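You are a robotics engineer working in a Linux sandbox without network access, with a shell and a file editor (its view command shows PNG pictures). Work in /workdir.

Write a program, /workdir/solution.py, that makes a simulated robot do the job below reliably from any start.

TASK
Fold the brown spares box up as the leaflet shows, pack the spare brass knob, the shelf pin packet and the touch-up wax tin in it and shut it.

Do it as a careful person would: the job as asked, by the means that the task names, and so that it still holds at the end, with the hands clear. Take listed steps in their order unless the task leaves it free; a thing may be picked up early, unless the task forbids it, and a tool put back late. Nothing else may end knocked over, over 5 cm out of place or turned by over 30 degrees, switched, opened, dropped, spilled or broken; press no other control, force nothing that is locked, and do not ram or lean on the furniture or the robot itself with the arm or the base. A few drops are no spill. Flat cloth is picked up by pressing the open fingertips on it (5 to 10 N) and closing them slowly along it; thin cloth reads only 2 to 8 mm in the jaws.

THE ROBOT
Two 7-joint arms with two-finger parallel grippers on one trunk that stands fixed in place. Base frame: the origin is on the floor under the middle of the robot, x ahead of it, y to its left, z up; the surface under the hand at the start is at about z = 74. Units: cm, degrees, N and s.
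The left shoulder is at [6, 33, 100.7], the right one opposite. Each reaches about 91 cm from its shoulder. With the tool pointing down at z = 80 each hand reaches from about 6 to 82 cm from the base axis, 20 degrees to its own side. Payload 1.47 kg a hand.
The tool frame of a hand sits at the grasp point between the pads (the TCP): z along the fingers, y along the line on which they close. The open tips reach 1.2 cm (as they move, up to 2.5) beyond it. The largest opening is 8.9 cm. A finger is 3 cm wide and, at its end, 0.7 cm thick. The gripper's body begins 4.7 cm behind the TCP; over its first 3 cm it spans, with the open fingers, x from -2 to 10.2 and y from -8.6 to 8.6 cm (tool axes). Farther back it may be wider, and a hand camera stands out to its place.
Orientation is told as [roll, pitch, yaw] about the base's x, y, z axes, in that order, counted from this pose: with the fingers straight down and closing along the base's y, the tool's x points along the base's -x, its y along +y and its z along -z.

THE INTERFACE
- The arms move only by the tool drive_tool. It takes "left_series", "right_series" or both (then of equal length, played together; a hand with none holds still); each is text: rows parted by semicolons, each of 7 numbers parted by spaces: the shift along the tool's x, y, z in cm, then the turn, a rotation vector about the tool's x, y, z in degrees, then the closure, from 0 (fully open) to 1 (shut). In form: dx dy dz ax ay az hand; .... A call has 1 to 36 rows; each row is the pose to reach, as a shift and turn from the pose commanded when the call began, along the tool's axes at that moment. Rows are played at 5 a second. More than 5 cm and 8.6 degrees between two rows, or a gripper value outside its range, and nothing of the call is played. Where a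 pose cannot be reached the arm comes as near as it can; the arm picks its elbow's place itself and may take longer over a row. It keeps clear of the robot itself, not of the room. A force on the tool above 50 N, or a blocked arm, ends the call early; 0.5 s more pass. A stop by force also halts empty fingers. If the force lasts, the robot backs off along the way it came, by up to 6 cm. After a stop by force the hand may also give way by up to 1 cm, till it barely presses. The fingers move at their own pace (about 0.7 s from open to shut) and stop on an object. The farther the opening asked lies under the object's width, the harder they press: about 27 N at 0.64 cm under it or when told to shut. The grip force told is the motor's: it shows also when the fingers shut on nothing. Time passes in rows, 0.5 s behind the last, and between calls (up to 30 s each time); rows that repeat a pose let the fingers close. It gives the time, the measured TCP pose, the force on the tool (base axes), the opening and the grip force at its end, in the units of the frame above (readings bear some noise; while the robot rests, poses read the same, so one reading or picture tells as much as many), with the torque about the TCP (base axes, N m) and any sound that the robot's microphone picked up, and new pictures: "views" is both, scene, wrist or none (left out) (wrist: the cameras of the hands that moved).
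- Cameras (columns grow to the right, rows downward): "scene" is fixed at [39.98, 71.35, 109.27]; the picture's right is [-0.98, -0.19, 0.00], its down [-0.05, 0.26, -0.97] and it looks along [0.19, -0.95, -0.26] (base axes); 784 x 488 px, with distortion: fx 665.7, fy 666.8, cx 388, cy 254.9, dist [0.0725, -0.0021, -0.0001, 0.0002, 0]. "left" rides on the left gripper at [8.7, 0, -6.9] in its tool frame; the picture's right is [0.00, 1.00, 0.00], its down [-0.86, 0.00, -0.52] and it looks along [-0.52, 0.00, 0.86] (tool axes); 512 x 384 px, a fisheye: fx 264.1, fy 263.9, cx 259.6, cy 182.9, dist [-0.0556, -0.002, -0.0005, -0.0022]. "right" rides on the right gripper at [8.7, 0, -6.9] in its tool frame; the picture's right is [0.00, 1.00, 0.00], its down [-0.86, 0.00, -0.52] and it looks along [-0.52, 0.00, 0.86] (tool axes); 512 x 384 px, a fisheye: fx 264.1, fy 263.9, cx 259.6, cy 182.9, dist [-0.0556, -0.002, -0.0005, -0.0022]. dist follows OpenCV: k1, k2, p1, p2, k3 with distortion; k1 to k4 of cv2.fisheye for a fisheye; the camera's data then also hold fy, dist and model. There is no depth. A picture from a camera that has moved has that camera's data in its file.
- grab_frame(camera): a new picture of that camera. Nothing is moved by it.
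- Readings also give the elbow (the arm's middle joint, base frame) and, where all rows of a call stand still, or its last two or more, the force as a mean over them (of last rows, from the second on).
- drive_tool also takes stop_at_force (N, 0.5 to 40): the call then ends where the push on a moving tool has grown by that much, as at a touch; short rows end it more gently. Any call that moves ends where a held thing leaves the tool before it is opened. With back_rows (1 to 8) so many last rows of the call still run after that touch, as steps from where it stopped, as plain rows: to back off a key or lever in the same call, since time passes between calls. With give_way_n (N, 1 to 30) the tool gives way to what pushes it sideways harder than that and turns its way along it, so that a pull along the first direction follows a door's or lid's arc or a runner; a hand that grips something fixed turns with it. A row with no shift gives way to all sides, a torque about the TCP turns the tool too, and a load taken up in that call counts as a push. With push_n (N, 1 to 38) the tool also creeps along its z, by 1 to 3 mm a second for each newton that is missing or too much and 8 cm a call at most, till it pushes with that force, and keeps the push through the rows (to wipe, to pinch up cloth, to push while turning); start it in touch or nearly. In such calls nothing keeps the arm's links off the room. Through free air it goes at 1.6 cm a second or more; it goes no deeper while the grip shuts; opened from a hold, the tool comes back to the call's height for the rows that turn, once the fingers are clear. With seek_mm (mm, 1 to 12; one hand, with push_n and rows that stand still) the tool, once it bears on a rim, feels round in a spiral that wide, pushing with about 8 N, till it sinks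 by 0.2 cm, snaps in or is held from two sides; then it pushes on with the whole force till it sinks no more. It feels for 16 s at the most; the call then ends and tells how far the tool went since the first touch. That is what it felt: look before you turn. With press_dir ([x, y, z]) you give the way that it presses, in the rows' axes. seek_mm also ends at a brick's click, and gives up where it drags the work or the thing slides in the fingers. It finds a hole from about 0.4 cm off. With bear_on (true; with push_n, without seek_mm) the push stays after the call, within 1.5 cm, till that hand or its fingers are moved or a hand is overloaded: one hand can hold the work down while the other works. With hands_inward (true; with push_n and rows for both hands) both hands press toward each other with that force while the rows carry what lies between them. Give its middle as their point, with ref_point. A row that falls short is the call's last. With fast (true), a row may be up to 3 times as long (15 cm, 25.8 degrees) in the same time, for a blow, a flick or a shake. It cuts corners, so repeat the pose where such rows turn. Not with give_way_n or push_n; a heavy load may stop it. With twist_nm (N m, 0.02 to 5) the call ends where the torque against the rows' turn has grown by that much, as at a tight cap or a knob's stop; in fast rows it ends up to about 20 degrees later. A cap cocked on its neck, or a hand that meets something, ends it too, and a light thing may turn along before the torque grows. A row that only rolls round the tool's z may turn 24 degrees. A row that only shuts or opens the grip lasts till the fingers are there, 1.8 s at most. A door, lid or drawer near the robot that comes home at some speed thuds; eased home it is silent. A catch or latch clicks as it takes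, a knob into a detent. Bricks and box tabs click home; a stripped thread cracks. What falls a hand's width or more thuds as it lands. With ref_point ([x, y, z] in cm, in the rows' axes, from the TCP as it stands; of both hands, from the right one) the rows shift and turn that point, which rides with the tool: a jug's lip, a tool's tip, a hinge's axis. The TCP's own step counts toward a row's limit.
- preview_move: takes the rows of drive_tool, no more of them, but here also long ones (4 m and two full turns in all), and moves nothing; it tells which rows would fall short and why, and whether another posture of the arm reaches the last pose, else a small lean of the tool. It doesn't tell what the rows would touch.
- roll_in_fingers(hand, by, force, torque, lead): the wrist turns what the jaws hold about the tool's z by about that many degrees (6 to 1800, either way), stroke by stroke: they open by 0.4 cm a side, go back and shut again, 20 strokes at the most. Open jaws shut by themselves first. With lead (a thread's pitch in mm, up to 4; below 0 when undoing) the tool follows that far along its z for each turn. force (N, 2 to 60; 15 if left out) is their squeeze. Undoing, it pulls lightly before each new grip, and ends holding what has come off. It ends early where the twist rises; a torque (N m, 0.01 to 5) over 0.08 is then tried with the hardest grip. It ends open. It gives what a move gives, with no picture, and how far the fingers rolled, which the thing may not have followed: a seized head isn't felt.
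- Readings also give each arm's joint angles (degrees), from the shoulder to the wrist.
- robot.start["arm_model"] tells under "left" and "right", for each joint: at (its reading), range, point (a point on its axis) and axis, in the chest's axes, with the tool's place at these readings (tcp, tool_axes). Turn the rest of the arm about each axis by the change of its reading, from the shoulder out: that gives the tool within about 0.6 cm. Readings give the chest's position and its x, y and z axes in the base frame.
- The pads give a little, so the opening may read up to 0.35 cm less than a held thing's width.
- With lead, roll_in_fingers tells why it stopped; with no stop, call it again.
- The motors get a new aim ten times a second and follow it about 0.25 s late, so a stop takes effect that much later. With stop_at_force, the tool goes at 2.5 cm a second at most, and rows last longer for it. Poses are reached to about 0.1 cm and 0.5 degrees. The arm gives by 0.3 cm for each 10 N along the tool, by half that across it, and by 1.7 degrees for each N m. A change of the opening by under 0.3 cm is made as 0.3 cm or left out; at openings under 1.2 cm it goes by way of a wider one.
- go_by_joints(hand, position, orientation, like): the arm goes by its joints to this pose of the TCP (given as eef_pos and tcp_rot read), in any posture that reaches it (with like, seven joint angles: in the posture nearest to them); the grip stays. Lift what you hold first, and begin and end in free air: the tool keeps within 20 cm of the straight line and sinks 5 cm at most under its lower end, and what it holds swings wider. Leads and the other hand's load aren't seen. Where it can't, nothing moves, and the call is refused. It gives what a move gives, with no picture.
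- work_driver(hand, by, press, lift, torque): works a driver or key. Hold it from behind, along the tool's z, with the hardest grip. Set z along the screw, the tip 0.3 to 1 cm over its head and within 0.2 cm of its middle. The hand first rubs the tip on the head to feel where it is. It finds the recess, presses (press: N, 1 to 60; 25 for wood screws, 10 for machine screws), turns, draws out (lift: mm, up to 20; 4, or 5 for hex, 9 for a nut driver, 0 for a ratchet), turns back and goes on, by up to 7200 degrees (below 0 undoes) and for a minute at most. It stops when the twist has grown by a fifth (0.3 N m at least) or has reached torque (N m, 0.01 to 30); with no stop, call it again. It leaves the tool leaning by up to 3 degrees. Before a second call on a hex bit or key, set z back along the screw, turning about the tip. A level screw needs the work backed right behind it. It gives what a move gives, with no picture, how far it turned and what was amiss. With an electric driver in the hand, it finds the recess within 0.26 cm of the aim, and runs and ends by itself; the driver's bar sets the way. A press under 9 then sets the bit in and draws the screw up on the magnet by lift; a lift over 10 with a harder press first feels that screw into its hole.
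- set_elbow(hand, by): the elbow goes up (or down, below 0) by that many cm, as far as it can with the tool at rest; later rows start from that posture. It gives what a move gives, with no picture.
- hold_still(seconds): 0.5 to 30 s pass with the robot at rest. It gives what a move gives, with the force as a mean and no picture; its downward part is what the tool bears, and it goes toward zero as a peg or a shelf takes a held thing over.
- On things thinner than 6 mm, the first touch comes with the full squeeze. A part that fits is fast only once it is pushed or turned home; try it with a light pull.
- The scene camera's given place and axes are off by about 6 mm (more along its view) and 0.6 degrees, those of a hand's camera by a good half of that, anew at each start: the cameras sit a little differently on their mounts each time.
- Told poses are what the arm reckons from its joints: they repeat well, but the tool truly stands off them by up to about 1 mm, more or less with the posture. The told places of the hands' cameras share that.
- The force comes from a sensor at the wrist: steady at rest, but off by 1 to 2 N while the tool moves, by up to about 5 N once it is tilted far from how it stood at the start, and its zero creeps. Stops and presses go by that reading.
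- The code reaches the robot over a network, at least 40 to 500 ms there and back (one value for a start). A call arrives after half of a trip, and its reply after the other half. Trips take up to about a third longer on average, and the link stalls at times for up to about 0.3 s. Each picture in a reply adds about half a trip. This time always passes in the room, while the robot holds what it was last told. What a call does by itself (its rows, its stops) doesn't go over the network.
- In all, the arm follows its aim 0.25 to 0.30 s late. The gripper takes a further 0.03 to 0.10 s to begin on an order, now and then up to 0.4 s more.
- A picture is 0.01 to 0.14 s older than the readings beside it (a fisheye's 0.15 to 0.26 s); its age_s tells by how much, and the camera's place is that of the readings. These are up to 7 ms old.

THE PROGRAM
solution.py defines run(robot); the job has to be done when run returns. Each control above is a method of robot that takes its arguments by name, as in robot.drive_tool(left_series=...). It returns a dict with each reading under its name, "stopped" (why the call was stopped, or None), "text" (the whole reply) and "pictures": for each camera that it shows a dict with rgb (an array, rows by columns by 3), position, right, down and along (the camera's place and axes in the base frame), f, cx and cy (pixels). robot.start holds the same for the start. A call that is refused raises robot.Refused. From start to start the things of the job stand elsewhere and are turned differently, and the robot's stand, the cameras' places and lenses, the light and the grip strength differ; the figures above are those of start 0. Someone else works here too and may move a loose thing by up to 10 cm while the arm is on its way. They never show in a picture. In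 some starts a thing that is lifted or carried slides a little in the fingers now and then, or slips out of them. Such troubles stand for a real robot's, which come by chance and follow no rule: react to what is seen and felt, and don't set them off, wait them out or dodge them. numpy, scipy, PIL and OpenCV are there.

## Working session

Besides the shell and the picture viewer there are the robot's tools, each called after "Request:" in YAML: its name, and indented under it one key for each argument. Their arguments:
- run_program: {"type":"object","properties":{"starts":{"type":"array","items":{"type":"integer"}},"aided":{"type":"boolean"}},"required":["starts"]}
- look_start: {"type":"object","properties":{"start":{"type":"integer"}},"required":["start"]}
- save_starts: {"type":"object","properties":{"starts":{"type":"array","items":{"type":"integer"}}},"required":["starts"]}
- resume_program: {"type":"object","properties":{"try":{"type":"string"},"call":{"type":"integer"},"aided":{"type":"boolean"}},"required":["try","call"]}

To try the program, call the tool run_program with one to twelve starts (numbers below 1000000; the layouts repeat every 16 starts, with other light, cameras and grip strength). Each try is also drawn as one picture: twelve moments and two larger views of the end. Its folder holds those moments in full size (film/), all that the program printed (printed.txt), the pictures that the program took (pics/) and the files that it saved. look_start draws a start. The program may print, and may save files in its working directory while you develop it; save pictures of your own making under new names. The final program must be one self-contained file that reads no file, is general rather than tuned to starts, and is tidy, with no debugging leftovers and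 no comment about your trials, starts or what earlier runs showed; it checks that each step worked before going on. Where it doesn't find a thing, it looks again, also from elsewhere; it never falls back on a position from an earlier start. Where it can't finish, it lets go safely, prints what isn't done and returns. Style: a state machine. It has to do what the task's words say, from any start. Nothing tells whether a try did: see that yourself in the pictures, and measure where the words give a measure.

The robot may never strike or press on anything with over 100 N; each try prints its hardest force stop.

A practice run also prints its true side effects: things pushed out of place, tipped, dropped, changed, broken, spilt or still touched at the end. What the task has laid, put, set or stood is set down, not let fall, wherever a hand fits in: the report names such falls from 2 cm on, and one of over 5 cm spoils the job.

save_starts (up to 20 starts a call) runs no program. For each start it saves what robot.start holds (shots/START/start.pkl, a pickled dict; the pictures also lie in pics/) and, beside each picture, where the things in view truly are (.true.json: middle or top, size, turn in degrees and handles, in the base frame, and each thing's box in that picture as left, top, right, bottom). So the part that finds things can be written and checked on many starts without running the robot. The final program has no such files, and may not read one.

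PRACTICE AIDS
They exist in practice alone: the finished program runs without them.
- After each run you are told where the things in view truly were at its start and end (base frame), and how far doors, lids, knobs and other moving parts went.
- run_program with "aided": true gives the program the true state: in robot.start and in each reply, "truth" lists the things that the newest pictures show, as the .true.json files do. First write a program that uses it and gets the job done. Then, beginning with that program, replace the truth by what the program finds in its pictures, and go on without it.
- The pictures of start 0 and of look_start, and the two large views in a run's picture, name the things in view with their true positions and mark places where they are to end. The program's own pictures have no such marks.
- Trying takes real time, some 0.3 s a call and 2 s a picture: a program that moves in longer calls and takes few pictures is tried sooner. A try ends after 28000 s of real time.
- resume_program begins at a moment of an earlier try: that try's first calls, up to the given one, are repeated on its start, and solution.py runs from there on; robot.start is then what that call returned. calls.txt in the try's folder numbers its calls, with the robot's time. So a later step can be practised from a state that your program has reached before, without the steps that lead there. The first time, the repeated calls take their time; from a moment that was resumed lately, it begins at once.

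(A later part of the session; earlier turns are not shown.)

```bash
cd /workdir && sed -n 330,690p src/5_job.py
```

```text
        def overlap(a):
            return np.interp(a, [30, 60], [min(1.4, length * sin(rest) - 0.1), 1.4])

        length, rest = SIDE_EDGE - SIDE_HINGE, np.clip(self.fold[side_name(sx)], 8, 17)
        self.will_bend({side_name(sx): 81})
        self.move('left', at(SIDE_EDGE + 0.6, 7))
        self.move('left', at(SIDE_EDGE + 0.6, length * sin(rest) - overlap(rest) + 0.3), step=2)
        self.work('left', [on_wall(rest + a, bite) for a, bite in ((0, 0), (0, 0.35), (8, 0.35), (16, 0.2))], step=0.3)
        self.work('left', [on_wall(a) for a in np.linspace(rest + 24, 132, 12)], step=1)
        self.push('left', [-0.35 * sx, 0, -0.94], 10, rows=25)
        self.log('side', self.force('left'), self.tip('left', finger))
        self.move('left', [on_wall(a) for a in np.linspace(132, 65, 6)] + [at(11, 7)], step=1.5)

    # ---- leaflet step 3: the four ears

    def fold_front_ears(self):
        if self.grip is None:
            self.hold('right', 10, attitude(-30, -25))
            self.look_from_left()
        self.fold_ears('left', FRONT, attitude(90, 20), self.look_from_left)
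        self.park('left', attitude(180, 25), 0)
        return 'fold_back_ears'

    def look_from_right(self):
        self.move('right', self.box.pose([0, 9, 13], attitude(-90, -20), OPEN))
        self.see()

    def fold_back_ears(self):
        self.hold('left', -10, attitude(180, 25))
        self.look_from_right()
        self.fold_ears('right', BACK, attitude(-90, -20), self.look_from_right)
        self.park('right', attitude(180, -22), 0)
        return 'raise_front'

    def fold_ears(self, hand, sy, R, look):
        for sx in (NEAR, FAR):
            name = ear_name(sx, sy)
            if self.fold[name] < 76:
                self.will_bend({name: 87})
                self.bend_ear(hand, sx, sy, R)
                look()
                self.expect(name, 76, 110)

    def bend_ear(self, hand, sx, sy, R):
        """One finger sweeps the ear round, then the jaws pinch it toward its side wall."""
        inner = finger_toward(R, -sx * X)
        reach, most = (4.0, 148) if sy == FRONT else (3.7, 153)

        def at(x, y, z, gap, finger=inner):
            return self.box.pose([sx * x, sy * y, z], R, gap, finger)

        def on_ear(a):
            x = SIDE_HINGE + 0.05 - reach * sin(a) + 0.15 * cos(a) + np.interp(a, [60, 90], [1.2, 0])
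            outer = np.interp(a, [60, 105, 120], [14, 10.5, 8.4])
            return at(x, EAR_HINGE + reach * cos(a) + 0.15 * sin(a) + FINGER_HALF, 2, min(OPEN, outer - x))

        beside = EAR_HINGE + reach + FINGER_HALF
        self.move(hand, at(12, beside, 7.5, 2.5))
        self.move(hand, at(12, beside, 2, 2.5), step=2)
        self.work(hand, [on_ear(a) for a in [*np.linspace(0, 105, 9), *np.linspace(108, most, 9)]], step=1)
        self.arms.wait(5)
        y = EAR_HINGE + reach * cos(most) + FINGER_HALF + 0.1
        self.move(hand, [at(8.2, y, 2, 7.5, -inner), at(8.2, y, 4, 7.5, -inner), at(9.6, y, 7.5, OPEN, -inner)], step=1)

    # ---- leaflet steps 4 and 5: the front wall, rolled over the ears and locked

    def edge_pose(self, sy, y, z, lean, spin=0, nod=0):
        """The fingers' narrow faces against the blank's front or back end."""
        return self.box.pose([0, y, z], attitude((spin - 90) * sy, -lean * sy, nod), 2.4, dx=FINGER_HALF)

    def lift_edge(self, hand, sy, hinge, edge, height, force):
        """Gets under a cut edge that lies on the table: one finger lifts it by friction, the other
        stays low, takes it over, and leans back into a ramp. A raised edge needs only the ramp."""
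        length, half = abs(edge - hinge), 1.2 + SHUT_HALF

        def at(z, above, lean, spin, nod):
            out = np.sqrt(length ** 2 - (z + above * cos(lean)) ** 2) + half * abs(sin(spin)) - above * sin(lean)
            return self.edge_pose(sy, hinge + sy * out, level + z, lean, spin, nod)

        if height > 2.8:
            self.move(hand, [self.edge_pose(sy, edge + sy, z, 40) for z in (height + 6, 2.3)])
            return
        self.move(hand, self.edge_pose(sy, edge + sy, 10, 0, 5))
        self.move(hand, self.edge_pose(sy, edge + sy, 0.6, 0, 5))
        self.work(hand, self.edge_pose(sy, edge + sy, -0.2, 0, 5), step=0.3)
        level = self.tip(hand)[2]
        stations = [(0, 0, 0, 5, 0), (0.5, 0.4, 0, 5, 15), (0.5, 0.4, 0, -5, 15),
                    (0.6, 0.8, 8, -5, 0), (2.1, 0.8, 38, 0, 0)]
        self.work(hand, [self.edge_pose(sy, edge + sy, level, 0, 5), at(*stations[0])], step=0.3)
        self.push(hand, -sy * Y, force)
        for first, last in zip(stations, stations[1:]):
            self.log('edge', self.force(hand), self.tip(hand, dx=FINGER_HALF))
            offset = (self.arms.aim[hand].p - at(*first).p) * [1, 1, 0]
            if np.linalg.norm(offset) > 1.5:
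                raise Setback('the fingers lost the edge')
            way = [at(*station) for station in np.linspace(first, last, 7)[1:]]
            self.push(hand, -sy * Y, force, [pose._replace(p=pose.p + offset) for pose in way])
        self.log('edge', self.force(hand), self.tip(hand, dx=FINGER_HALF), truth=1)

    def raise_front(self):
        def under(a):
            r = np.interp(a, [12, 15, 25, 45, 70, 90], [9.3, 8.9, 8.3, 8.2, 8.4, 8.6])
            return self.edge_pose(FRONT, FRONT_HINGE - r * cos(a) - 0.15 * sin(a), 0.15 + r * sin(a),
                                  np.interp(a, [12, 15], [40, 48]))

        def over(beta):
            return self.edge_pose(FRONT, *front_point(94, beta, 3.7), 42)

        def look():
            self.move('left', self.box.pose([0, -15, 14], attitude(90, 15), OPEN))
            self.see()

        self.hold('right', 2.5, attitude(180, -22))
        look()
        top = self.fold['wall top']
        height = front_point(self.fold['front wall'], top + self.fold['inner wall'], INNER_HINGE - FRONT_EDGE, top)[1]
        self.will_bend({'front wall': 52, 'wall top': 16}, {'front wall': 0, 'wall top': 0})
        self.lift_edge('left', FRONT, FRONT_HINGE, FRONT_EDGE, height, 5)
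        angles = [*np.linspace(14, 17, 3), *np.linspace(22, 88, 10)]
        self.work('left', [under(a) for a in angles], step=0.7, turn_step=4)
        self.work('left', [over(beta) for beta in (10, 22, 34, 45)], step=0.6)
        self.arms.wait(5)
        self.move('left', [over(15), under(80), under(65), self.edge_pose(FRONT, -16, 8, 35)], step=1.5)
        look()
        self.expect('front wall', 35)
        self.park('left', attitude(180, 32), 0)
        return 'roll_front'

    def at_back_ears(self, z, gap):
        return self.box.pose([0, 6.9, z], attitude(90, -18), gap)

    def hold_back_ears(self):
        """The right fingers stand on the two back ears, which keeps both side walls upright."""
        self.let_go()
        self.park('right', attitude(90, -18), OPEN)
        self.move('right', self.at_back_ears(11, OPEN))
        self.see()
        self.move('right', self.at_back_ears(6.2, OPEN))
        self.push('right', -Z, 6, rows=8)
        if self.tip('right')[2] < 3.3:
            raise Setback('the fingers missed the back ears')
        self.work('right', self.at_back_ears(self.tip('right')[2] - 0.55, 7.9), step=0.2)
        self.push('right', -Z, 10, rows=8, bear_on=True)
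        self.log('ears', self.force('right'), self.tip('right'))
        self.grip = ('right', 6.9)
        self.know(dict.fromkeys(SIDES, 91))

    def astride(self, z, gap):
        return self.box.pose([0, (2 * FRONT_HINGE + TOP_HINGE - INNER_HINGE) / 2, z], attitude(180), gap)

    def will_roll(self):
        """Till its tabs have clicked home, the rolled wall may spring open at any time."""
        sprung = ((53, 50, 62, 91, 91), (53, 50, 62, 81, 81), (52, 20, 5, 81, 81))
        self.know({'wall top': 75, 'inner wall': 104})
        self.will_bend({'front wall': 90}, *(dict(zip(ROLL + SIDES, angles)) for angles in sprung))

    def roll_front(self):
        """One finger rolls the inner wall over the ears, then the jaws pinch it to the front wall."""
        inner = finger_toward(attitude(180), Y)

        def by_back(y, z, lean, gap):
            return self.box.pose([0, y, z], attitude(180, lean), gap, inner, dy=0.3 * inner)

        def by_pad(beta, along, lean):
            y, z = front_point(90, beta, along, 68)
            y, z = (y - 0.2, z - 0.15) if beta < 145 else (y, z - 0.3)
            gap = (y - FRONT_HINGE + 0.18) * cos(lean) + max(0, -sin(lean)) * (WALL_TOP - z)
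            return self.box.pose([0, y, z], attitude(180, lean), 6 if beta < 110 else gap, inner)

        def by_outer(y, z):
            return self.box.pose([0, y, z], attitude(180, 40), 5.6, -inner)

        self.hold_back_ears()
        self.move('left', by_back(-17.5, 9, 32, 0))
        self.see(*ROLL)
        upright, bent = self.fold['front wall'] > 80, self.fold['wall top'] + self.fold['inner wall'] - 6
        self.will_roll()
        if upright and bent > 140:
            self.move('left', [self.astride(12, 6), self.astride(7, 6)])
            self.work('left', self.astride(1.9, 6), step=1.2)
            return 'seat_tabs'
        if bent > 60:
            self.move('left', [by_outer(-14, 7), by_outer(-14, 3)])
            self.work('left', by_outer(-7.5, 3), step=0.6)
        else:
            self.move('left', by_back(-16.5, 5, 32, 0))
            raising = [(wall, 0, 2.9, 0) for wall in (35, 45, 55, 65)] + [(82, 15, 3.5, 6.5), (88, 30, 3.8, 6.5)]
            self.work('left', [by_back(*front_point(wall, max(bent, beta), along), 32, gap)
                               for wall, beta, along, gap in raising], step=0.8)
            rolling = ((90, 55, 28), (90, 78, 22), (88, 100, 15))
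            self.work('left', [by_back(*front_point(wall, max(bent, beta), 4), lean, 6.5)
                               for wall, beta, lean in rolling] + [by_pad(105, 3.9, 12)], step=0.35, turn_step=3)
        self.log('roll', self.force('left'), self.force('right'), self.tip('right'), truth=1)
        if self.force('right')[2] < 2:
            raise Setback('the box slid from under the right fingers')
        self.work('left', [by_pad(beta, 3.85, lean) for beta, lean in ((120, 6), (135, 0), (148, -6), (158, -12))],
                  step=0.3, turn_step=3)
        for station in ((167, 3.75, -12), (174, 3.6, -12), (180, 3.5, -12), (186, 3.4, -8)):
            self.work('left', [by_pad(*station)] * 2, step=0.3, turn_step=3)
        self.log('rolled', self.force('left'), self.tip('left', inner), self.arms.measured('left').gap, self.arms.reply['left_gripper_force'], truth=1)
        return 'seat_tabs'

    def seat_tabs(self):
        """Pinches the double wall flat and strokes down it, which takes the tabs into their slots."""
        self.pinch_wall()
        self.stroke_wall()
        if self.arms.clicks < 2:
            self.pinch_wall()
            self.spread_sides()
            self.stroke_wall()
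        self.arms.rise('left', WALL_TOP + 1.5, 3)
        return 'lock_front'

    def pinch_wall(self):
        for z, gap in ((1.9, 0.55), (1.3, 0)):
            self.work('left', [self.astride(z, 1.4)] + [self.astride(z, gap)] * 4, turn_step=3)
            self.log('pinch', self.force('left'), self.tip('left'), self.arms.measured('left').gap, self.arms.reply['left_gripper_force'], truth=1)
            if 0.82 < self.arms.measured('left').gap < 1.04:
                return
        raise Setback('the inner wall did not come flat to the front wall')

    def stroke_wall(self):
        self.push('left', -Z, 24, rows=10)
        self.log('stroke', self.force('left'), self.tip('left'), self.arms.clicks, truth=1)
        self.move('left', [self.arms.shifted('left', 0.5 * Z, 2)] * 4 + [self.astride(1.9, 2)] * 2, step=0.8)

    def spread_sides(self):
        """Eases the side walls out from under the wall top: the right fingers open between the
        two back ears and lift them a little."""
        self.grip = None
        self.move('right', [self.at_back_ears(6.5, 7.9)] + [self.at_back_ears(6.5, 2)] * 3, step=0.8)
        self.work('right', self.at_back_ears(2.8, 2), step=0.8)
        spreading = [self.at_back_ears(z, gap) for z, gap in np.linspace((2.8, 3.8), (3.6, 5.4), 5) for _ in range(3)]
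        self.work('right', spreading)
        self.log('spread', self.force('left'), self.force('right'), truth=1)
        self.move('right', [self.at_back_ears(3.6, 2)] * 3 + [self.at_back_ears(11, 2)], step=1.5)

    def lock_front(self):
        """Presses on the wall top till the inner wall's two tabs have clicked home."""
        if self.arms.clicks < 2:
            self.see()
            self.expect('front wall', 80)
            self.will_roll()
        self.move('left', [self.box.pose([0, -6.75, WALL_TOP + z], attitude(180)) for z in (1.5, 1.5, 1.5, 0.5)])
        for force in (8, 16, 26):
            self.push('left', -Z, force, rows=8)
            self.log('lock', force, self.force('left'), self.tip('left'), self.arms.clicks)
            if self.arms.clicks >= 2 and force > 10:
                break
        self.arms.rise('left', 12)
        if self.arms.clicks < 2:
            raise Setback('the tabs did not click home')
        self.know(dict.fromkeys(ROLL + SIDES + EARS, 90))
        self.let_go()
        self.park('right', attitude(-90, -20), OPEN)
        self.move('left', self.box.pose([0, -3, 13], attitude(90, 26), 7))
        self.see()
        return 'raise_back'

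    # ---- leaflet steps 6 and 7: the back wall, the lid's wings and its flap

    def hold_tray(self):
        self.hold('left', -1, attitude(90, 26), 7)

    def look_at_lid(self, *panels):
        self.move('right', self.box.pose([0, 20, 24], attitude(-90, -15), OPEN))
        self.see(*panels)

    def raise_back(self):
        def under(a):
            r = np.interp(a, [6, 8, 13, 30, 60], [21.2, 20.5, 19.5, 17.5, 16])
            return self.edge_pose(BACK, BACK_HINGE + r * cos(a) + 0.15 * sin(a), 0.15 + r * sin(a),
                                  np.interp(a, [6, 8], [40, 48]))

        self.hold_tray()
        if self.fold['back wall'] < 20:
            self.move('right', self.box.pose([0, 22, 14], attitude(-90), OPEN))
            self.see()
        hinge, along, _ = lid_axes(self.fold['back wall'], self.fold['lid'])
        self.will_bend({'back wall': 44})
        self.lift_edge('right', BACK, BACK_HINGE, FLAP_EDGE, (hinge + (FLAP_EDGE - LID_HINGE) * along)[2], 4)
        angles = [*np.linspace(6.3, 8, 6), *np.linspace(11, 98, 22)]
        self.work('right', [under(a) for a in angles], step=1.2, turn_step=4)
        self.arms.wait(5)
        self.work('right', [under(a) for a in np.linspace(98, 50, 8)], step=2)
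        self.move('right', [self.edge_pose(BACK, 25, 13, 48), self.edge_pose(BACK, 27, 24, 40)])
        self.look_at_lid('lid')
        self.expect('back wall', 30)
        return 'crease_wings'

    def crease_wings(self):
        self.hold_tray()
        for sx in (FAR, NEAR):
            name = wing_name(sx)
            if self.fold[name] < 36:
                self.will_bend({name: 53})
                self.twist_wing(sx)
                self.look_at_lid()
                self.expect(name, 36)
        return 'crease_flap'

    def twist_wing(self, sx):
        """Takes a wing by its faces and turns it about its crease."""
        hinge, along, inward = lid_axes(self.fold['back wall'] + self.fold['lid'] + 9, 3)

        def at(a, gap, back=0.0, slant=17):
            out = cos(a) * sx * X + sin(a) * inward
            R = tool_axes(sx * (sin(slant) * along - cos(slant) * out), -(cos(slant) * along + sin(slant) * out))
            return self.box.pose(hinge + sx * WING_HINGE * X + (9.4 + back) * along + 2.4 * out, R)._replace(gap=gap)

        self.move('right', [at(0, OPEN, 9, 0), at(0, OPEN, 3)])
        self.move('right', at(0, OPEN))
        self.work('right', [at(0, gap) for gap in (7, 5, 3, 1.5, 0, 0)] + [at(a, 0) for a in np.linspace(5, 105, 21)])
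        self.move('right', [at(a, 0) for a in np.linspace(98, 55, 7)]
                  + [at(55, 3), at(55, 3), at(55, 3, 4), at(40, 3, 10, 0)])

    def crease_flap(self):
        """Takes the lid's flap by its faces and turns it about its crease."""
        rest = self.fold['back wall'] + self.fold['lid'] + 2

        def at(wall, a, gap, back=0.0):
            hinge, along, inward = lid_axes(wall, 3)
            out = cos(a) * along + sin(a) * inward
            R = tool_axes(sin(15) * out - cos(15) * X, -cos(15) * out - sin(15) * X)
            return self.box.pose(hinge + LID_LENGTH * along + (1.2 + back) * out, R)._replace(gap=gap)

        self.hold_tray()
        self.will_bend({'lid flap': 48})
        self.move('right', at(rest + 7, 0, OPEN, 5))
        self.move('right', at(rest, 0, OPEN))
        self.work('right', [at(rest, 0, gap) for gap in (7, 5, 3, 1.5, 0, 0)]
                  + [at(rest - 0.1 * a, a, 0) for a in np.linspace(5, 98, 21)])
        self.move('right', [at(rest, a, 0) for a in np.linspace(92, 55, 7)]
                  + [at(rest, 55, 3), at(rest, 55, 3), at(rest, 55, 3, 7)])
        self.look_at_lid()
        self.expect('lid flap', 30)
        self.park('right', attitude(-90, -25), OPEN)
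        self.let_go()
        self.folded = True
        return 'pack'

    # ---- packing

    def pack(self):
        """Packs the next spare; one that leaves the fingers no room has to wait for its neighbour."""
        waiting = [name for name in SPARES if name not in self.packed]
        if not waiting:
            self.arms.rise('left', 11)
            self.park('left', attitude(45, 28), 0)
            return 'close_wings'
        name = next((name for name in waiting if name not in self.eyes.spares
                     or self.plan_grasp(name, self.eyes.spares[name]).room > 0), waiting[0])
        self.look_for(name)
        if not self.is_packed(name):
            grasp = self.pick(name)
            try:
                self.see()
                self.set_down(name, grasp, in_box=not grasp.nod)
            except Setback:
                if self.holding():
                    self.set_down(name, grasp, in_box=False)
```

```bash
cd /workdir && cat src/4a_fit.py src/3_box.py
```

```text
# ---------------------------------------------------------------- pictures and the box's edges

def disc(size):
    return cv2.getStructuringElement(cv2.MORPH_ELLIPSE, (size, size))


def without_specks(mask, size):
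    return cv2.morphologyEx(mask.astype(np.uint8), cv2.MORPH_OPEN, disc(size))


def sample(image, pixels):
    """An image's values at pixels that come as an array of rows by columns by 2."""
    return cv2.remap(image, pixels.astype(np.float32), None, cv2.INTER_LINEAR, borderValue=0)


class Picture:
    """A picture of a hand's fisheye camera. `mount` corrects the camera's told place and axes."""

    def __init__(self, hand, data, mount):
        self.hand, self.mount, self.rgb = hand, mount, data['rgb']
        self.told = np.array(data['position']), np.array([data['right'], data['down'], data['along']])
        self.focal, self.centre = np.array([data['f'], data['fy']]), np.array([data['cx'], data['cy']])
        self.lens = [*data['dist'][::-1], 1]
        red, green, blue = np.log(cv2.GaussianBlur(self.rgb.astype(np.float32), (0, 0), 0.8) + 12).transpose(2, 0, 1)
        self.tone = np.dstack([(red + green + blue) / 3, 1.5 * (red - green), 1.5 * (green - blue)])
        tint = np.dstack([red - green, green - blue])
        self.tint = tint - np.median(tint[red - blue > 0.3], axis=0)       # against the table and the card
        warmth = self.tint.sum(axis=2)
        dark = without_specks(self.rgb.max(axis=2) < np.where(warmth < -0.2, 62, 36), 7)
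        self.lit = 1 - cv2.dilate(dark, disc(7)).astype(np.float32)
        self.usable = 1 - cv2.dilate(dark | without_specks(warmth < -0.3, 7), disc(9)).astype(np.float32)

    def camera(self, mount=None):
        mount = self.mount if mount is None else mount
        position, axes = self.told
        return position + mount[:3] @ axes, Rotation.from_rotvec(mount[3:], degrees=True).as_matrix() @ axes

    def project(self, points, mount=None):
        position, axes = self.camera(mount)
        ray = (points - position) @ axes.T
        off = np.linalg.norm(ray[..., :2], axis=-1, keepdims=True) + 1e-9
        angle = np.arctan2(off, ray[..., 2:])
        radius = np.where(angle < 1.15, angle * np.polyval(self.lens, angle ** 2), 3)
        return self.centre + self.focal * radius * ray[..., :2] / off

    def from_above(self, image, corner, size, cell, height):
        """The image as seen straight from above on a level; rows run along y, columns along x."""
        x, y = np.meshgrid(*(corner[k] + cell * np.arange(size) for k in (0, 1)))
        return sample(image, self.project(np.dstack([x, y, np.full_like(x, TABLE_Z + height)])))


class Edges:
    """Points along those edges of the folded blank that a picture can show."""

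    def __init__(self, picture, box, fold, names=PANELS, spacing=0.5):
        placed, eye = place_panels(box, fold), picture.camera()[0]
        parts = [(name, *part) for name in names for part in self.lines(name, fold[name])]
        owners, points, along = [], [np.zeros((0, 3))], [np.zeros((0, 3))]
        for name, a, b, normals in parts:
            R, shift = placed[name]
            count = max(1, int(np.linalg.norm(b - a) / spacing))
            row = a + (b - a) * (np.arange(count)[:, None] + 0.5) / count
            row = row[(((eye - shift) @ R - row) @ np.array(normals).T).max(axis=1) > 0]
            owners += [name] * len(row)
            points.append(row)
            along.append(np.tile(unit(b - a), (len(row), 1)))
        self.owners, self.flat, self.along = np.array(owners), np.vstack(points), np.vstack(along)
        self.keep(~self.hidden(placed, eye))

    @staticmethod
    def lines(name, angle):
        """Ends of a panel's edges on the flat blank, with the normals of the faces that meet there."""
        panel = PANELS[name]
        corners = np.pad(panel.outline, ((0, 0), (0, 1)))
        for k in panel.cut:
            a, b = corners[k], corners[(k + 1) % len(corners)]
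            rim = np.cross(unit(b - a), Z)
            rim *= np.sign(rim @ (a - corners.mean(axis=0)))
            for face in (Z, -Z):
                yield a + CARD / 2 * face, b + CARD / 2 * face, (face, rim)
        if angle > 12:
            between = cos(angle / 2) * Z + sin(angle / 2) * panel.outward
            for offset in (CARD / 2 / cos(angle / 2) * between, -CARD / 2 * between):
                parent_face = cos(angle) * Z + sin(angle) * panel.outward
                faces = (between,) if offset[2] > 0 else (-Z, -parent_face)
                yield corners[0] + offset, corners[1] + offset, faces

    def keep(self, chosen):
        self.owners, self.flat, self.along = self.owners[chosen], self.flat[chosen], self.along[chosen]

    def points(self, placed, step=0.0):
        points = self.flat + step * self.along
        for name in set(self.owners):
            mine, (R, shift) = self.owners == name, placed[name]
            points[mine] = points[mine] @ R.T + shift
        return points

    def hidden(self, placed, eye):
        points = self.points(placed)
        hidden = np.zeros(len(points), bool)
        for name, (R, shift) in placed.items():
            start, sight = (points - shift) @ R, (eye - points) @ R
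            sight /= np.linalg.norm(sight, axis=1, keepdims=True)
            corners = PANELS[name].outline
            sides = np.roll(corners, -1, axis=0) - corners
            for level in (CARD / 2, -CARD / 2):
                way = (level - start[:, 2]) / (sight[:, 2] + 1e-9)
                hit = (start + way[:, None] * sight)[:, None, :2] - corners
                side = sides[:, 0] * hit[..., 1] - sides[:, 1] * hit[..., 0]
                hidden |= (way > 0.12) & ((side > 0).all(axis=1) | (side < 0).all(axis=1)) & (self.owners != name)
        return hidden

    def profiles(self, picture, placed, offsets):
        """Keeps the points that fall on usable parts of the picture. Tells their pixels, the edges'
        normals there, and the picture's slope across each edge at these offsets from it."""
        pixels = picture.project(self.points(placed))
        along = picture.project(self.points(placed, 0.1)) - pixels
        length = np.linalg.norm(along, axis=1)
        chosen = (sample(picture.usable, pixels[:, None])[:, 0] > 0.99) & (length > 0.15) if len(pixels) else []
        self.keep(chosen)
        if not len(self.flat):
            return None
        pixels, along = pixels[chosen], along[chosen] / length[chosen, None]
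        normals = along[:, ::-1] * [-1, 1]
        across = pixels[:, None] + offsets[:, None] * normals[:, None]
        slope = sum(side * sample(picture.tone, across + step * along[:, None] + side * normals[:, None])
                    for side in (-1, 1) for step in (-3, -1.5, 0, 1.5, 3)) / 10
        return pixels, normals, np.linalg.norm(slope, axis=2)


def clearness(slope):
    return 1 - 1 / (1 + (np.maximum(slope, 0) / 0.015) ** 2)


def edge_support(pictures, box, fold, names=PANELS):
    """For each stretch of picture that these panels' edges cross, how clear an edge is there.
    The slope beside the edge is taken off, so that soft shadows do not count."""
    found, placed = [np.zeros(0)], place_panels(box, fold)
    offsets = np.array([-1.5, -0.75, 0, 0.75, 1.5, -6, -4, 4, 6])
    for picture in pictures:
        seen = Edges(picture, box, fold, names, 0.3).profiles(picture, placed, offsets)
        if seen:
            pixels, _, slope = seen
            distinct = np.unique(pixels // 5 @ [1, 1000], return_index=True)[1]
            found.append(clearness(slope[distinct, :5].max(axis=1) - slope[distinct, 5:].min(axis=1)))
    return np.concatenate(found)


def refine(pictures, box, fold, spread, blurs=(3.0, 1.5), mounts=None):
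    """Fits the box's place, the panels' angles (`spread` tells how far each may be off) and, if
    asked, the cameras' mounts, by drawing the model's edges toward those in the pictures."""
    names, hands = list(spread), list(mounts or ())
    first = np.concatenate([[box.x, box.y, box.yaw], [fold[name] for name in names], np.zeros(6 * len(hands))])
    doubt = np.concatenate([[3, 3, 10], list(spread.values()), np.tile([0.3] * 3 + [0.4] * 3, len(hands))])
    offsets = np.arange(-10, 10.1, 0.5)

    def unpack(v):
        place, angles, corrections = np.split(v, [3, 3 + len(names)])
        return (Frame(*place), Counter({**fold, **dict(zip(names, angles))}),
                dict(zip(hands, corrections.reshape(-1, 6))))

    values = first.copy()
    for blur in blurs:
        nudged = [unpack(values + 0.02 * step) for step in np.eye(len(values))]
        nudged = [(place_panels(b, f), m) for b, f, m in nudged]
        box, now, corrected = unpack(values)
        gains, peaks = [], []
        for picture in pictures:
            picture.mount = corrected.get(picture.hand, picture.mount)
            edges = Edges(picture, box, now)
            seen = edges.profiles(picture, place_panels(box, now), offsets)
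            if seen:
                pixels, normals, slope = seen
                gains.append(np.column_stack([((picture.project(edges.points(placed), m.get(picture.hand)) - pixels)
                                               * normals).sum(axis=1) / 0.02 for placed, m in nudged]))
                top = (slope >= np.roll(slope, 1, axis=1)) & (slope > np.roll(slope, -1, axis=1))
                peaks.append(top * clearness(slope) * slope / (slope.max(axis=1, keepdims=True) + 1e-6))
        if not gains:
            break
        gain, peak, change = np.vstack(gains), np.vstack(peaks), np.zeros(len(values))
        for width in np.geomspace(blur, blur / 2, 8):
            pull = peak * np.exp(-0.5 * ((offsets - (gain @ change)[:, None]) / width) ** 2)
            total = pull.sum(axis=1)
            weight = total / (total + 0.15) / 3 ** 2
            wanted = pull @ offsets / (total + 1e-9)
            change = np.linalg.solve((gain.T * weight) @ gain + np.diag(doubt ** -2.0),
                                     gain.T @ (weight * wanted) + (first - values) / doubt ** 2)
        values += change
    box, now, corrected = unpack(values)
    if mounts:
        mounts.update(corrected)
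    return box, now


def search(pictures, box, fold, reach, turns, cell=0.25):
    """The places, within `reach` of the box and turned from it by one of `turns`, at which the
    model's level edges run along the most edges in the pictures; the best comes first."""
    window, margin = 2 * int(reach / cell) + 1, int(34 / cell)
    corner = box.origin[:2] - cell * (window // 2 + margin)
    scores = np.zeros((len(turns), window, window), np.float32)
    for picture in pictures:
        edges, placed, fields = Edges(picture, box, fold, spacing=0.8), place_panels(box, fold), {}
        points = edges.points(placed)
        for point, along in zip(points - box.origin, edges.points(placed, 1) - points):
            if abs(along[2]) > 0.3:
                continue
            level = round(point[2] / 0.3) * 0.3 if point[2] < 6 else round(point[2])
            if level not in fields:
                tone, usable = (picture.from_above(image, corner, window + 2 * margin, cell, level)
                                for image in (picture.tone, picture.usable))
                slope = cv2.Sobel(tone, -1, 1, 0, scale=1 / 8) + 1j * cv2.Sobel(tone, -1, 0, 1, scale=1 / 8)
                field = (slope ** 2).sum(axis=2) / ((np.abs(slope) ** 2).sum(axis=2) + 0.02 ** 2)
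                field *= cv2.erode(usable, disc(3))
                fields[level] = [cv2.GaussianBlur(part.copy(), (0, 0), 1) for part in (field.real, field.imag)]
            for score, angle in zip(scores, turns):
                spin = np.exp(1j * np.radians(angle))
                spot, normal = complex(*point[:2]) * spin / cell, (1j * complex(*along[:2]) * spin) ** 2
                row, column = margin + round(spot.imag), margin + round(spot.real)
                for field, part in zip(fields[level], (normal.real, normal.imag)):
                    score += float(part) * field[row:row + window, column:column + window]
    tops = np.argwhere(scores == maximum_filter(scores, 5))
    tops = tops[np.argsort(-scores[tuple(tops.T)])[:3]]
    return [Frame(box.x + cell * (column - window // 2), box.y + cell * (row - window // 2), box.yaw + turns[k])
            for k, row, column in tops]


def borne_by(name):
    """A panel and all panels that hang on it."""
    return [name] + [other for child, panel in PANELS.items() if panel.parent == name for other in borne_by(child)]


def best_angles(pictures, box, fold, choices):
    """Out of these choices of angles for some panels, the one at which their edges show best."""
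    names = {borne for name in choices[0] for borne in borne_by(name)}

    def score(angles):
        support = edge_support(pictures, box, Counter({**fold, **angles}), names)
        return (support - 0.5).sum() - 0.03 * sum(abs(angles[name] - fold[name]) for name in angles)

    return Counter({**fold, **max(choices, key=score)})


def seek_angles(pictures, box, fold, panels, jointly=False):
    """Seeks these panels' angles anew, anywhere between flat and a little past the given ones."""
    most = {name: int(fold[name]) + 25 for name in panels}
    if jointly:
        first, *others = panels
        pairs = product(range(0, most[first], 5), range(0, max(map(most.get, others)), 5))
        fold = best_angles(pictures, box, fold, [{first: a, **dict.fromkeys(others, b)} for a, b in pairs])
    for name in panels:
        fold = best_angles(pictures, box, fold, [{name: a} for a in range(0, most[name], 2)])
    return fold


def fit(pictures, box, fold, panels):
    """Fits the box, and the angles of `panels`, from about where they are."""
    spread = {name: 3.0 if name in panels else 2.0 for name in PANELS if fold[name] > 0 or name in panels}
    box, fitted = refine(pictures, box, fold, spread, (5.0, 3.5, 2.0))
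    for name in panels:
        fitted = best_angles(pictures, box, fitted, [{name: fitted[name] + a} for a in np.arange(-9, 10, 1.5)])
    box, fitted = refine(pictures, box, fitted, spread, (2.0, 1.2))
    support = edge_support(pictures, box, fitted)
    return Fit(box, Counter({**fold, **{name: fitted[name] for name in panels}}),
               (support.sum() + 5) / (len(support) + 10), (support - 0.55).sum())

# ---------------------------------------------------------------- the box and the spares

CARD = 0.3
SIDE_HINGE, SIDE_EDGE, EAR_HINGE, EAR_END = 8.15, 12.97, 6.82, -12.8
FRONT_HINGE, TOP_HINGE, INNER_HINGE, FRONT_EDGE = -7.17, -11.98, -12.65, -17.35
BACK_HINGE, LID_HINGE, FLAP_HINGE, FLAP_EDGE, WING_HINGE = 7.16, 11.96, 25.25, 29.15, 7.67
LID_LENGTH = FLAP_HINGE - LID_HINGE
WALL_TOP = 5.11
NEAR, FAR, FRONT, BACK = 1, -1, -1, 1


def side_name(sx):
    return ('near' if sx == NEAR else 'far') + ' side'


def ear_name(sx, sy):
    return ('near' if sx == NEAR else 'far') + (' back' if sy == BACK else ' front') + ' ear'


def wing_name(sx):
    return ('near' if sx == NEAR else 'far') + ' wing'


def make_panels():
    """The blank's panels, parents first. An outline is convex and begins with the panel's own
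    crease; `cut` numbers those of its edges that are cut."""
    panels = {}

    def add(name, parent, outward, outline, cut):
        panels[name] = Panel(parent, outward, np.array(outline, float), cut)

    def strip(half, first, last, end=None):
        return [(-half, first), (half, first), (end or half, last), (-(end or half), last)]

    add('floor', None, Y, strip(SIDE_HINGE, FRONT_HINGE, BACK_HINGE), ())
    add('front wall', 'floor', -Y, strip(8.2, FRONT_HINGE, TOP_HINGE), (1, 3))
    add('wall top', 'front wall', -Y, strip(8.0, TOP_HINGE, INNER_HINGE), (1, 3))
    add('inner wall', 'wall top', -Y, strip(7.85, INNER_HINGE, FRONT_EDGE, 7.65), (1, 2, 3))
    add('back wall', 'floor', Y, strip(8.2, BACK_HINGE, LID_HINGE), (1, 3))
    add('lid', 'back wall', Y, strip(WING_HINGE, LID_HINGE, FLAP_HINGE), ())
    add('lid flap', 'lid', Y, strip(7.25, FLAP_HINGE, FLAP_EDGE, 6.1), (1, 2, 3))
    for sx in (NEAR, FAR):
        add(side_name(sx), 'floor', sx * X, [(sx * x, y) for y, x in strip(EAR_HINGE, SIDE_HINGE, SIDE_EDGE)], (2,))
        for sy, end in ((FRONT, -EAR_END), (BACK, 12.4)):
            corners = [(8.45, EAR_HINGE), (12.8, EAR_HINGE), (12.8, end - 2), (11.8, end), (8.45, end)]
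            add(ear_name(sx, sy), side_name(sx), sy * Y, [(sx * x, sy * y) for x, y in corners], (1, 2, 3, 4))
        corners = [(0.7, 0), (12.65, 0), (11.2, 3.95), (4.7, 3.95), (2.6, 2.8), (1.3, 1.3)]
        add(wing_name(sx), 'lid', sx * X, [(sx * (WING_HINGE + d), LID_HINGE + s) for s, d in corners], (1, 2, 3, 4, 5))
    return panels


PANELS = make_panels()


def place_panels(box, fold):
    """For each panel the turn and shift that take the flat blank's points to the base frame."""
    placed = {'floor': (box.axes, box.origin + CARD / 2 * Z)}
    for name, panel in PANELS.items():
        if panel.parent:
            R, shift = placed[panel.parent]
            hinge, bend = np.array([*panel.outline[0], 0]), turn(np.cross(panel.outward, Z), fold[name])
            placed[name] = (R @ bend, shift + R @ (hinge - bend @ hinge))
    return placed


def front_point(wall, beta, along, top=None):
    """Y and Z of a point on the inner wall's outer face, `along` from its crease. The front wall
    stands at `wall`; the wall top and the inner wall are bent from it by `beta` together."""
    top = min(90, 0.65 * beta) if top is None else top
    y, z = FRONT_HINGE, CARD / 2
    for length, angle in ((FRONT_HINGE - TOP_HINGE, wall), (TOP_HINGE - INNER_HINGE, wall + top),
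                          (along, wall + beta)):
        y, z = y - length * cos(angle), z + length * sin(angle)
    return y - CARD / 2 * sin(wall + beta), z - CARD / 2 * cos(wall + beta)


def lid_axes(back, lid):
    """The middle of the lid's hinge, the direction along the lid, and its inner face's normal."""
    wall, slope = LID_HINGE - BACK_HINGE, back + lid
    return (np.array([0, BACK_HINGE + wall * cos(back), CARD / 2 + wall * sin(back)]),
            np.array([0, cos(slope), sin(slope)]), np.array([0, -sin(slope), cos(slope)]))


SPARES = {      # colours: of its top, then of its underside; spot and hand_yaw: where and how it goes in the box
    'spare brass knob': Spare(3.0, 3.0, 2.8, ['gold'], (0.2, -2.7), 90),
    'shelf pin packet': Spare(5.0, 3.4, 1.8, ['green'], (3.6, 1.4), 180),
    'touch-up wax tin': Spare(4.5, 4.5, 1.9, ['blue', 'silver'], (-3.6, 1.0), 180),
}
DISH, DISH_FLOOR = (25.0, 11.0), 0.4


def footprint(frame, length, width, hollow=False):
    """Points that fill a rectangle, or a circle if its sides are equal, or that line its rim."""
    grid = np.meshgrid(*(np.linspace(-side / 2, side / 2, int(4 * side)) for side in (length, width)))
    x, y = (part.ravel() for part in grid)
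    depth = length / 2 - np.hypot(x, y) if length == width else np.minimum(length / 2 - abs(x), width / 2 - abs(y))
    return frame.to_base(np.column_stack([x, y, 0 * x])[(depth >= 0) & (depth < (0.5 if hollow else np.inf))])


def clearance(points, frame, xs, ys):
    """How far the nearest point stays out of a rectangle in a frame; below 0 if one lies in it."""
    x, y, _ = frame.from_base(points).T
    return np.min(np.max([xs[0] - x, x - xs[1], ys[0] - y, y - ys[1]], axis=0), initial=99)
```

```bash
cd /workdir && cat src/1_head.py src/2_arms.py dev/hooks.py; cat /tmp/e1.py
```

```text
"""Folds the spares box as its leaflet shows, packs the three spares in it and shuts it.

Units are cm, degrees and N. Most poses are given in the box frame: its origin lies on the
table under the middle of the box's floor, X points to the near side wall, Y to the lid, Z up.
"""
import re
from collections import Counter, namedtuple
from contextlib import suppress
from itertools import product

import cv2
import numpy as np
from scipy.ndimage import maximum_filter
from scipy.spatial.transform import Rotation

HANDS = ('left', 'right')
X, Y, Z = np.eye(3)
TOOL_DOWN = np.diag([-1.0, 1.0, -1.0])
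OPEN = 8.88
FINGER_HALF = 1.5       # half a finger's width
SHUT_HALF = 0.53        # half the thickness of the two shut fingertips
SHOULDER = {'left': np.array([6, 33, 100.7]), 'right': np.array([6, -33, 100.7])}
TABLE_Z = 74.0

Pose = namedtuple('Pose', 'p R gap')
Fit = namedtuple('Fit', 'box fold agreement score')
Grasp = namedtuple('Grasp', 'R heading nod width room')
Panel = namedtuple('Panel', 'parent outward outline cut')
Spare = namedtuple('Spare', 'length width height colours spot hand_yaw')


class Setback(Exception):
    """A step did not work."""


# ---------------------------------------------------------------- geometry

def cos(a):
    return np.cos(np.radians(a))


def sin(a):
    return np.sin(np.radians(a))


def unit(v):
    return np.asarray(v, float) / np.linalg.norm(v)


def turn(axis, angle):
    """Rotation matrix about a unit axis."""
    k = np.cross(np.eye(3), axis)
    return np.eye(3) + sin(angle) * k + (1 - cos(angle)) * k @ k


def angle_between(a, b):
    return np.degrees(np.arccos(np.clip((np.trace(a.T @ b) - 1) / 2, -1, 1)))


def wrap(angle, period=360):
    return (angle + period / 2) % period - period / 2


def attitude(yaw=0, lean=0, nod=0):
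    """Tool axes with the fingers down and the camera at `yaw` from X; the hand then leans
    toward -Y by `lean` and toward X by `nod`."""
    return turn(Y, nod) @ turn(X, lean) @ turn(Z, yaw + 180) @ TOOL_DOWN


def tool_axes(x, z):
    return np.column_stack([x, np.cross(z, x), z])


def finger_toward(R, direction):
    """Which finger (+1 or -1 along the tool's y) lies toward a direction."""
    return 1 if R[:, 1] @ direction > 0 else -1


def tip_length(gap):
    """How far the fingertips reach beyond the TCP; they swing forward as they shut."""
    return np.sqrt(5.5 ** 2 - (3.5465 - (OPEN - gap) / 2) ** 2) - 3.0039


def wrist_reach(hand, tcp, R):
    """How far the arm's wrist joint is from its shoulder with the tool in this pose."""
    flange = tcp - 24.6 * R[:, 2] - SHOULDER[hand]
    along = flange @ R[:, 2]
    return np.hypot(along, np.linalg.norm(flange - along * R[:, 2]) - 7.6)


class Frame:
    """A frame that lies on the table."""

    def __init__(self, x, y, yaw):
        self.x, self.y, self.yaw = x, y, yaw
        self.origin = np.array([x, y, TABLE_Z])
        self.axes = turn(Z, yaw)

    def to_base(self, points):
        return self.origin + np.asarray(points, float) @ self.axes.T

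    def from_base(self, points):
        return (np.asarray(points, float) - self.origin) @ self.axes

    def pose(self, tip, R, gap=0, finger=0, dx=0, dy=0):
        """The tool pose that puts a point of the fingertips at `tip`: the middle between them,
        or the inner face of one finger, shifted by dx and dy along the tool's axes."""
        R = self.axes @ R
        return Pose(self.to_base(tip) - R @ [dx, finger * gap / 2 + dy, tip_length(gap)], R, gap)


# ---------------------------------------------------------------- the arms

class Arms:
    """Turns lists of poses into drive_tool rows, and keeps track of what was commanded."""

    LOWEST_YAW = {'left': -45, 'right': -315}       # each wrist turns one round from here
    GIVE = np.array([0.018, 0.018, 0.035])          # cm per N along the tool's axes
    GAPS, CLOSURES = (0, 0.8, 2.21, 4.4, 6.69, OPEN), (1, 0.9, 0.75, 0.5, 0.25, 0)

    def __init__(self, robot):
        self.robot = robot
        self.reply = robot.start
        self.aim = {hand: self.measured(hand) for hand in HANDS}
        self.zero = {hand: np.zeros(3) for hand in HANDS}
        self.clicks = 0

    def measured(self, hand):
        R = Rotation.from_euler('xyz', self.reply[hand + '_tcp_rot'], degrees=True).as_matrix()
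        return Pose(np.array(self.reply[hand + '_eef_pos']), R @ TOOL_DOWN,
                    self.reply[hand + '_finger_gap'])

    def force(self, hand):
        return np.array(self.reply[hand + '_ft_force']) - self.zero[hand]

    def tip(self, hand, finger=0, dx=0):
        p, R, gap = self.measured(hand)
        return p + R @ [dx, finger * gap / 2, tip_length(gap)]

    def shifted(self, hand, by, gap=None):
        p, R, held = self.aim[hand]
        return Pose(p + by, R, held if gap is None else gap)

    def swing_and_yaw(self, hand, R):
        """Splits an attitude into the tool's tilt and its yaw within the wrist's range."""
        axis = np.cross(-Z, R[:, 2])
        size = np.linalg.norm(axis)
        swing = axis / max(size, 1e-9) * np.arctan2(size, -R[2, 2])
        flat = Rotation.from_rotvec(-swing).as_matrix() @ R @ TOOL_DOWN
        yaw, low = np.degrees(np.arctan2(flat[1, 0], flat[0, 0])), self.LOWEST_YAW[hand]
        return np.array([*np.degrees(swing[:2]), (yaw - low) % 360 + low])

    def rows(self, hand, way, step, turn_step):
        """Fills in the poses between those of a way."""
        def attitude_of(a):
            swing = Rotation.from_rotvec([a[0], a[1], 0], degrees=True).as_matrix()
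            return swing @ turn(Z, a[2]) @ TOOL_DOWN

        rows, last = [], self.aim[hand]
        for pose in [way] if isinstance(way, Pose) else way:
            a, b = self.swing_and_yaw(hand, last.R), self.swing_and_yaw(hand, pose.R)
            spin = np.linalg.norm((b - a)[:2]) + abs((b - a)[2])
            n = int(max(1, np.ceil(np.linalg.norm(pose.p - last.p) / step), np.ceil(spin / turn_step)))
            rows += [Pose(last.p + t * (pose.p - last.p), attitude_of(a + t * (b - a)),
                          last.gap + t * (pose.gap - last.gap)) for t in np.arange(1, n + 1) / n]
            last = pose
        return rows

    def series(self, hand, rows):
        p0, R0, _ = self.aim[hand]
        numbers = ([*R0.T @ (p - p0), *Rotation.from_matrix(R0.T @ R).as_rotvec(degrees=True),
                    np.interp(gap, self.GAPS, self.CLOSURES)] for p, R, gap in rows)
        return ';'.join(' '.join(f'{v:.4f}' for v in row) for row in numbers)

    def take(self, reply):
        self.reply = reply
        self.clicks += reply['text'].count('click')

    def drive(self, ways, step=3.5, turn_step=8.0, carrying=False, **options):
        """Plays a way (a pose or a list of poses) for each hand named; tells why it was stopped.
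        Card that slides off a finger stops a call like a lost load, and then the way goes on."""
        ways = {hand: self.rows(hand, way, step, turn_step) for hand, way in ways.items()}
        count = max(map(len, ways.values()))
        ways = {hand: rows + rows[-1:] * (count - len(rows)) for hand, rows in ways.items()}
        first = 0
        while first < count:
            end = min(count, first + 36)
            while any(angle_between(self.aim[hand].R, pose.R) > 165
                      for hand in ways for pose in ways[hand][first:end]):
                end -= 1
            series = {hand + '_series': self.series(hand, ways[hand][first:end]) for hand in ways}
            self.take(self.robot.drive_tool(**series, views='none', **options))
            stopped = self.reply['stopped']
            for hand in ways:
                last = ways[hand][end - 1]
                self.aim[hand] = self.measured(hand)._replace(gap=last.gap) if stopped else last
            if stopped and 'left the tool' in stopped and not carrying:
                row = re.search(r'row (\d+)', stopped)
                first = first + max(1, int(row[1]) - 1) if row else end
                rest = {hand: rows[first:] for hand, rows in ways.items()}
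                return self.drive(rest, step=step, turn_step=turn_step, **options)
            if stopped:
                return stopped
            first = end
        return None

    def work(self, ways, **options):
        """A move in touch with the card, which has to run to its end."""
        stopped = self.drive(ways, **options)
        if stopped:
            raise Setback(f'a move was stopped: {stopped}')

    def travel(self, ways, **options):
        """A move that ends in free air, where the aim and the force's zero are taken anew."""
        self.work(ways, **options)
        for hand in ways:
            self.settle(hand)

    def settle(self, hand):
        self.aim[hand] = self.measured(hand)._replace(gap=self.aim[hand].gap)
        self.zero[hand] = np.array(self.reply[hand + '_ft_force'])

    def press(self, hand, direction, force, way=None, rows=5, **options):
        """Keeps up a push along a direction, on the spot or along a way."""
        aim = self.aim[hand]
        self.work({hand: way or [aim] * rows}, push_n=force,
                  press_dir=list(aim.R.T @ unit(direction)), **options)
        p, R, _ = self.measured(hand)
        self.aim[hand] = self.aim[hand]._replace(p=p - R @ (self.GIVE * (R.T @ self.force(hand))))

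    def bear_down(self, hand, force):
        """Leaves a hand pressing straight down, without the side force that its give brings."""
        self.press(hand, -Z, 0.4 * force, bear_on=True)
        for gain in (0.068, 0.045):
            relief = self.shifted(hand, gain * self.force(hand) * [1, 1, 0])
            self.press(hand, -Z, force, [relief] * 5, bear_on=True)

    def rise(self, hand, height, gap=None):
        lift = max(0.1, TABLE_Z + height - self.tip(hand)[2])
        self.travel({hand: self.shifted(hand, lift * Z, gap)})

    def repose(self, hand, pose, like):
        rpy = Rotation.from_matrix(pose.R @ TOOL_DOWN).as_euler('xyz', degrees=True)
        self.take(self.robot.go_by_joints(hand=hand, position=pose.p.tolist(), orientation=rpy.tolist(), like=like))
        self.settle(hand)

    def wait(self, seconds):
        self.take(self.robot.hold_still(seconds=seconds))



# ---- development hooks: logging only
import json, time, traceback
np.set_printoptions(precision=2, suppress=True, linewidth=200)
LOG=open('log.txt','w')
TN={'right side':'near side','left side':'far side','right front ear':'near front ear','left front ear':'far front ear','right back ear':'near back ear','left back ear':'far back ear','right lid wing':'near wing','left lid wing':'far wing'}
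AB=lambda n:''.join(w[0] for w in n.split()).upper() if n!='far wing' else 'FWg'
class Truth:
    def __init__(s): s.T={}; s.fold={}; s.box=None; s.tilt=0
    def take(s,r):
        new={t['name']:t for t in r.get('truth',[]) or []}; s.T.update(new)
        for n,t in new.items():
            if 'now' in t: k=n.replace('brown spares box ',''); s.fold[TN.get(k,k)]=t['now']
        if 'brown spares box' in new:
            b=new['brown spares box']; c=np.array(b['centre'][:2]); yaw=b['yaw']%360
            ref={'right side':(8.15,0),'left side':(-8.15,0),'front wall':(0,-7.17),'back wall':(0,7.16)}
            P=[((0,0),c)]+[(v,np.array(new['brown spares box '+k]['pivot'][:2])) for k,v in ref.items() if 'brown spares box '+k in new]
            a=np.array([p[0] for p in P],float); w=np.array([p[1] for p in P])
            if len(P)>=3:
                a0,w0=a-a.mean(0),w-w.mean(0); y=np.degrees(np.arctan2((a0[:,0]*w0[:,1]-a0[:,1]*w0[:,0]).sum(),(a0*w0).sum()))%360
                yaw=float(np.clip(y,yaw-0.5,yaw+0.5)); c=w.mean(0)-turn(Z,yaw)[:2,:2]@a.mean(0)
            s.box=Frame(c[0],c[1],yaw); s.tilt=b['tilt']
    def text(s,job):
        if not s.box: return ''
        e=[*job.box.from_base(s.box.origin)[:2],wrap(s.box.yaw-job.box.yaw)] if job.box else [0,0,0]
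        return '| '+' '.join('%s=%d'%(AB(k),round(s.fold[k])) for k in PANELS if abs(s.fold.get(k,0))>=1.5)+' off=(%.1f %.1f %.1f)'%tuple(e)+(' tilt %s'%s.tilt)*bool(s.tilt)
TR=Truth()
def _fmt(v):
    if isinstance(v,Frame): return '[%.1f %.1f %.0f]'%(v.x,v.y,v.yaw)
    if isinstance(v,dict): return '{'+', '.join('%s:%s'%(k.split()[-1],_fmt(x)) for k,x in v.items())+'}'
    if isinstance(v,(np.ndarray,tuple)): return '('+' '.join(map(_fmt,v))+')'
    return '%.2f'%v if isinstance(v,(float,np.floating)) else str(v)
def _out(*a): print(*map(_fmt,a),file=LOG,flush=True)
def _log(self,*a,truth=0):
    r=self.robot
    if a[0]=='==':
        _out('   q',*[x for h in HANDS for x in (h[0],r.lo[h].round().astype(int),r.hi[h].round().astype(int))]) if r.n else None
        for h in HANDS: r.lo[h][:]=999; r.hi[h][:]=-999
        STATE[0]=a[1]; return _out(*a,'call',r.n,'t',r.clock,time.strftime('%H:%M:%S'))
    if a[0]=='see':
        return _out('  see',r.n,self.box,'q%.2f'%LAST['q'],'n%d'%LAST['n'],' '.join('%s%s=%d'%(AB(n),'*'*(n in a[1]),self.fold[n]) for n in PANELS if n in a[1] or abs(self.fold[n]-TR.fold.get(n,self.fold[n]))>5),TR.text(self))
    if a[0]=='FAILED': print('FAILED',*a[1:],'call',r.n); truth=1
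    if a[0] in('found','pick') and a[1] in TR.T: a=(*a,'| true',np.array(TR.T[a[1]]['centre']),TR.T[a[1]]['yaw'])
    t=''
    if truth and TR.box: r.grab_frame(camera='scene'); t=TR.text(self)
    _out(*a,t)
Job.log=_log
STATE=['']; LAST={'q':0,'n':0}; SEES=[]
_fit,_find=fit,Eyes.find_box
def fit(*a,**k):
    r=_fit(*a,**k); LAST['n']+=1; LAST['q']=max(LAST['q'],r[2]); return r
def _find_box(self,pictures,box,guesses,panels=(),*k,**kw):
    LAST.update(q=0,n=0); fold=guesses[0]
    SEES.append(dict(call=self.robot.n,state=STATE[0],hands=[p.hand for p in pictures],prior=[box.x,box.y,box.yaw],prior_fold={n:float(v) for n,v in fold.items()},panels=list(panels),guesses=[{n:float(v) for n,v in g.items()} for g in guesses],calls=[p.call for p in pictures],mounts={h:list(map(float,m)) for h,m in self.mounts.items()},box=TR.box and [TR.box.x,TR.box.y,TR.box.yaw],fold=dict(TR.fold)))
    json.dump(SEES,open('see.json','w'))
    try: return _find(self,pictures,box,guesses,panels,*k,**kw)
    except Setback: _out('  NOT SEEN',self.robot.n,LAST['q']); raise
Eyes.find_box=_find_box
_view=Eyes.view
def _v(self,hand):
    p=_view(self,hand); p.call=self.robot.n; return p
Eyes.view=_v
class Spy:
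    def __init__(s,r): s._r=r; s.n=0; s.clock=0; s.start=r.start; s.Refused=r.Refused; s.lo={h:np.full(7,999.) for h in HANDS}; s.hi={h:np.full(7,-999.) for h in HANDS}; TR.take(r.start)
    def __getattr__(s,k):
        f=getattr(s._r,k)
        def g(**kw):
            r=f(**kw); s.n+=1; TR.take(r)
            ex=[l for l in r['text'].split('\n') if l.strip() and not l.startswith(('left_','right_','chest','clock','taken','stops so far','left joints','right joints'))]
            if ex and k!="grab_frame": _out("   >>",s.n,k,[e[:130] for e in ex])
            for h in HANDS:
                if h+'_joint angles' in r: q=np.array(r[h+'_joint angles']); s.lo[h]=np.minimum(s.lo[h],q); s.hi[h]=np.maximum(s.hi[h],q)
            s.clock=r.get('clock',s.clock)
            return r
        return g
def run(robot):
    job=Job(Spy(robot))
    try: job.run()
    except Exception: traceback.print_exc(file=LOG); LOG.flush(); raise
    job.log('end',job.robot.n,job.robot.clock,truth=1)
import re
def sub(path, pairs):
    s=open(path).read()
    for a,b in pairs:
        assert s.count(a)==1,(s.count(a),a)
        s=s.replace(a,b)
    open(path,'w').write(s)
```

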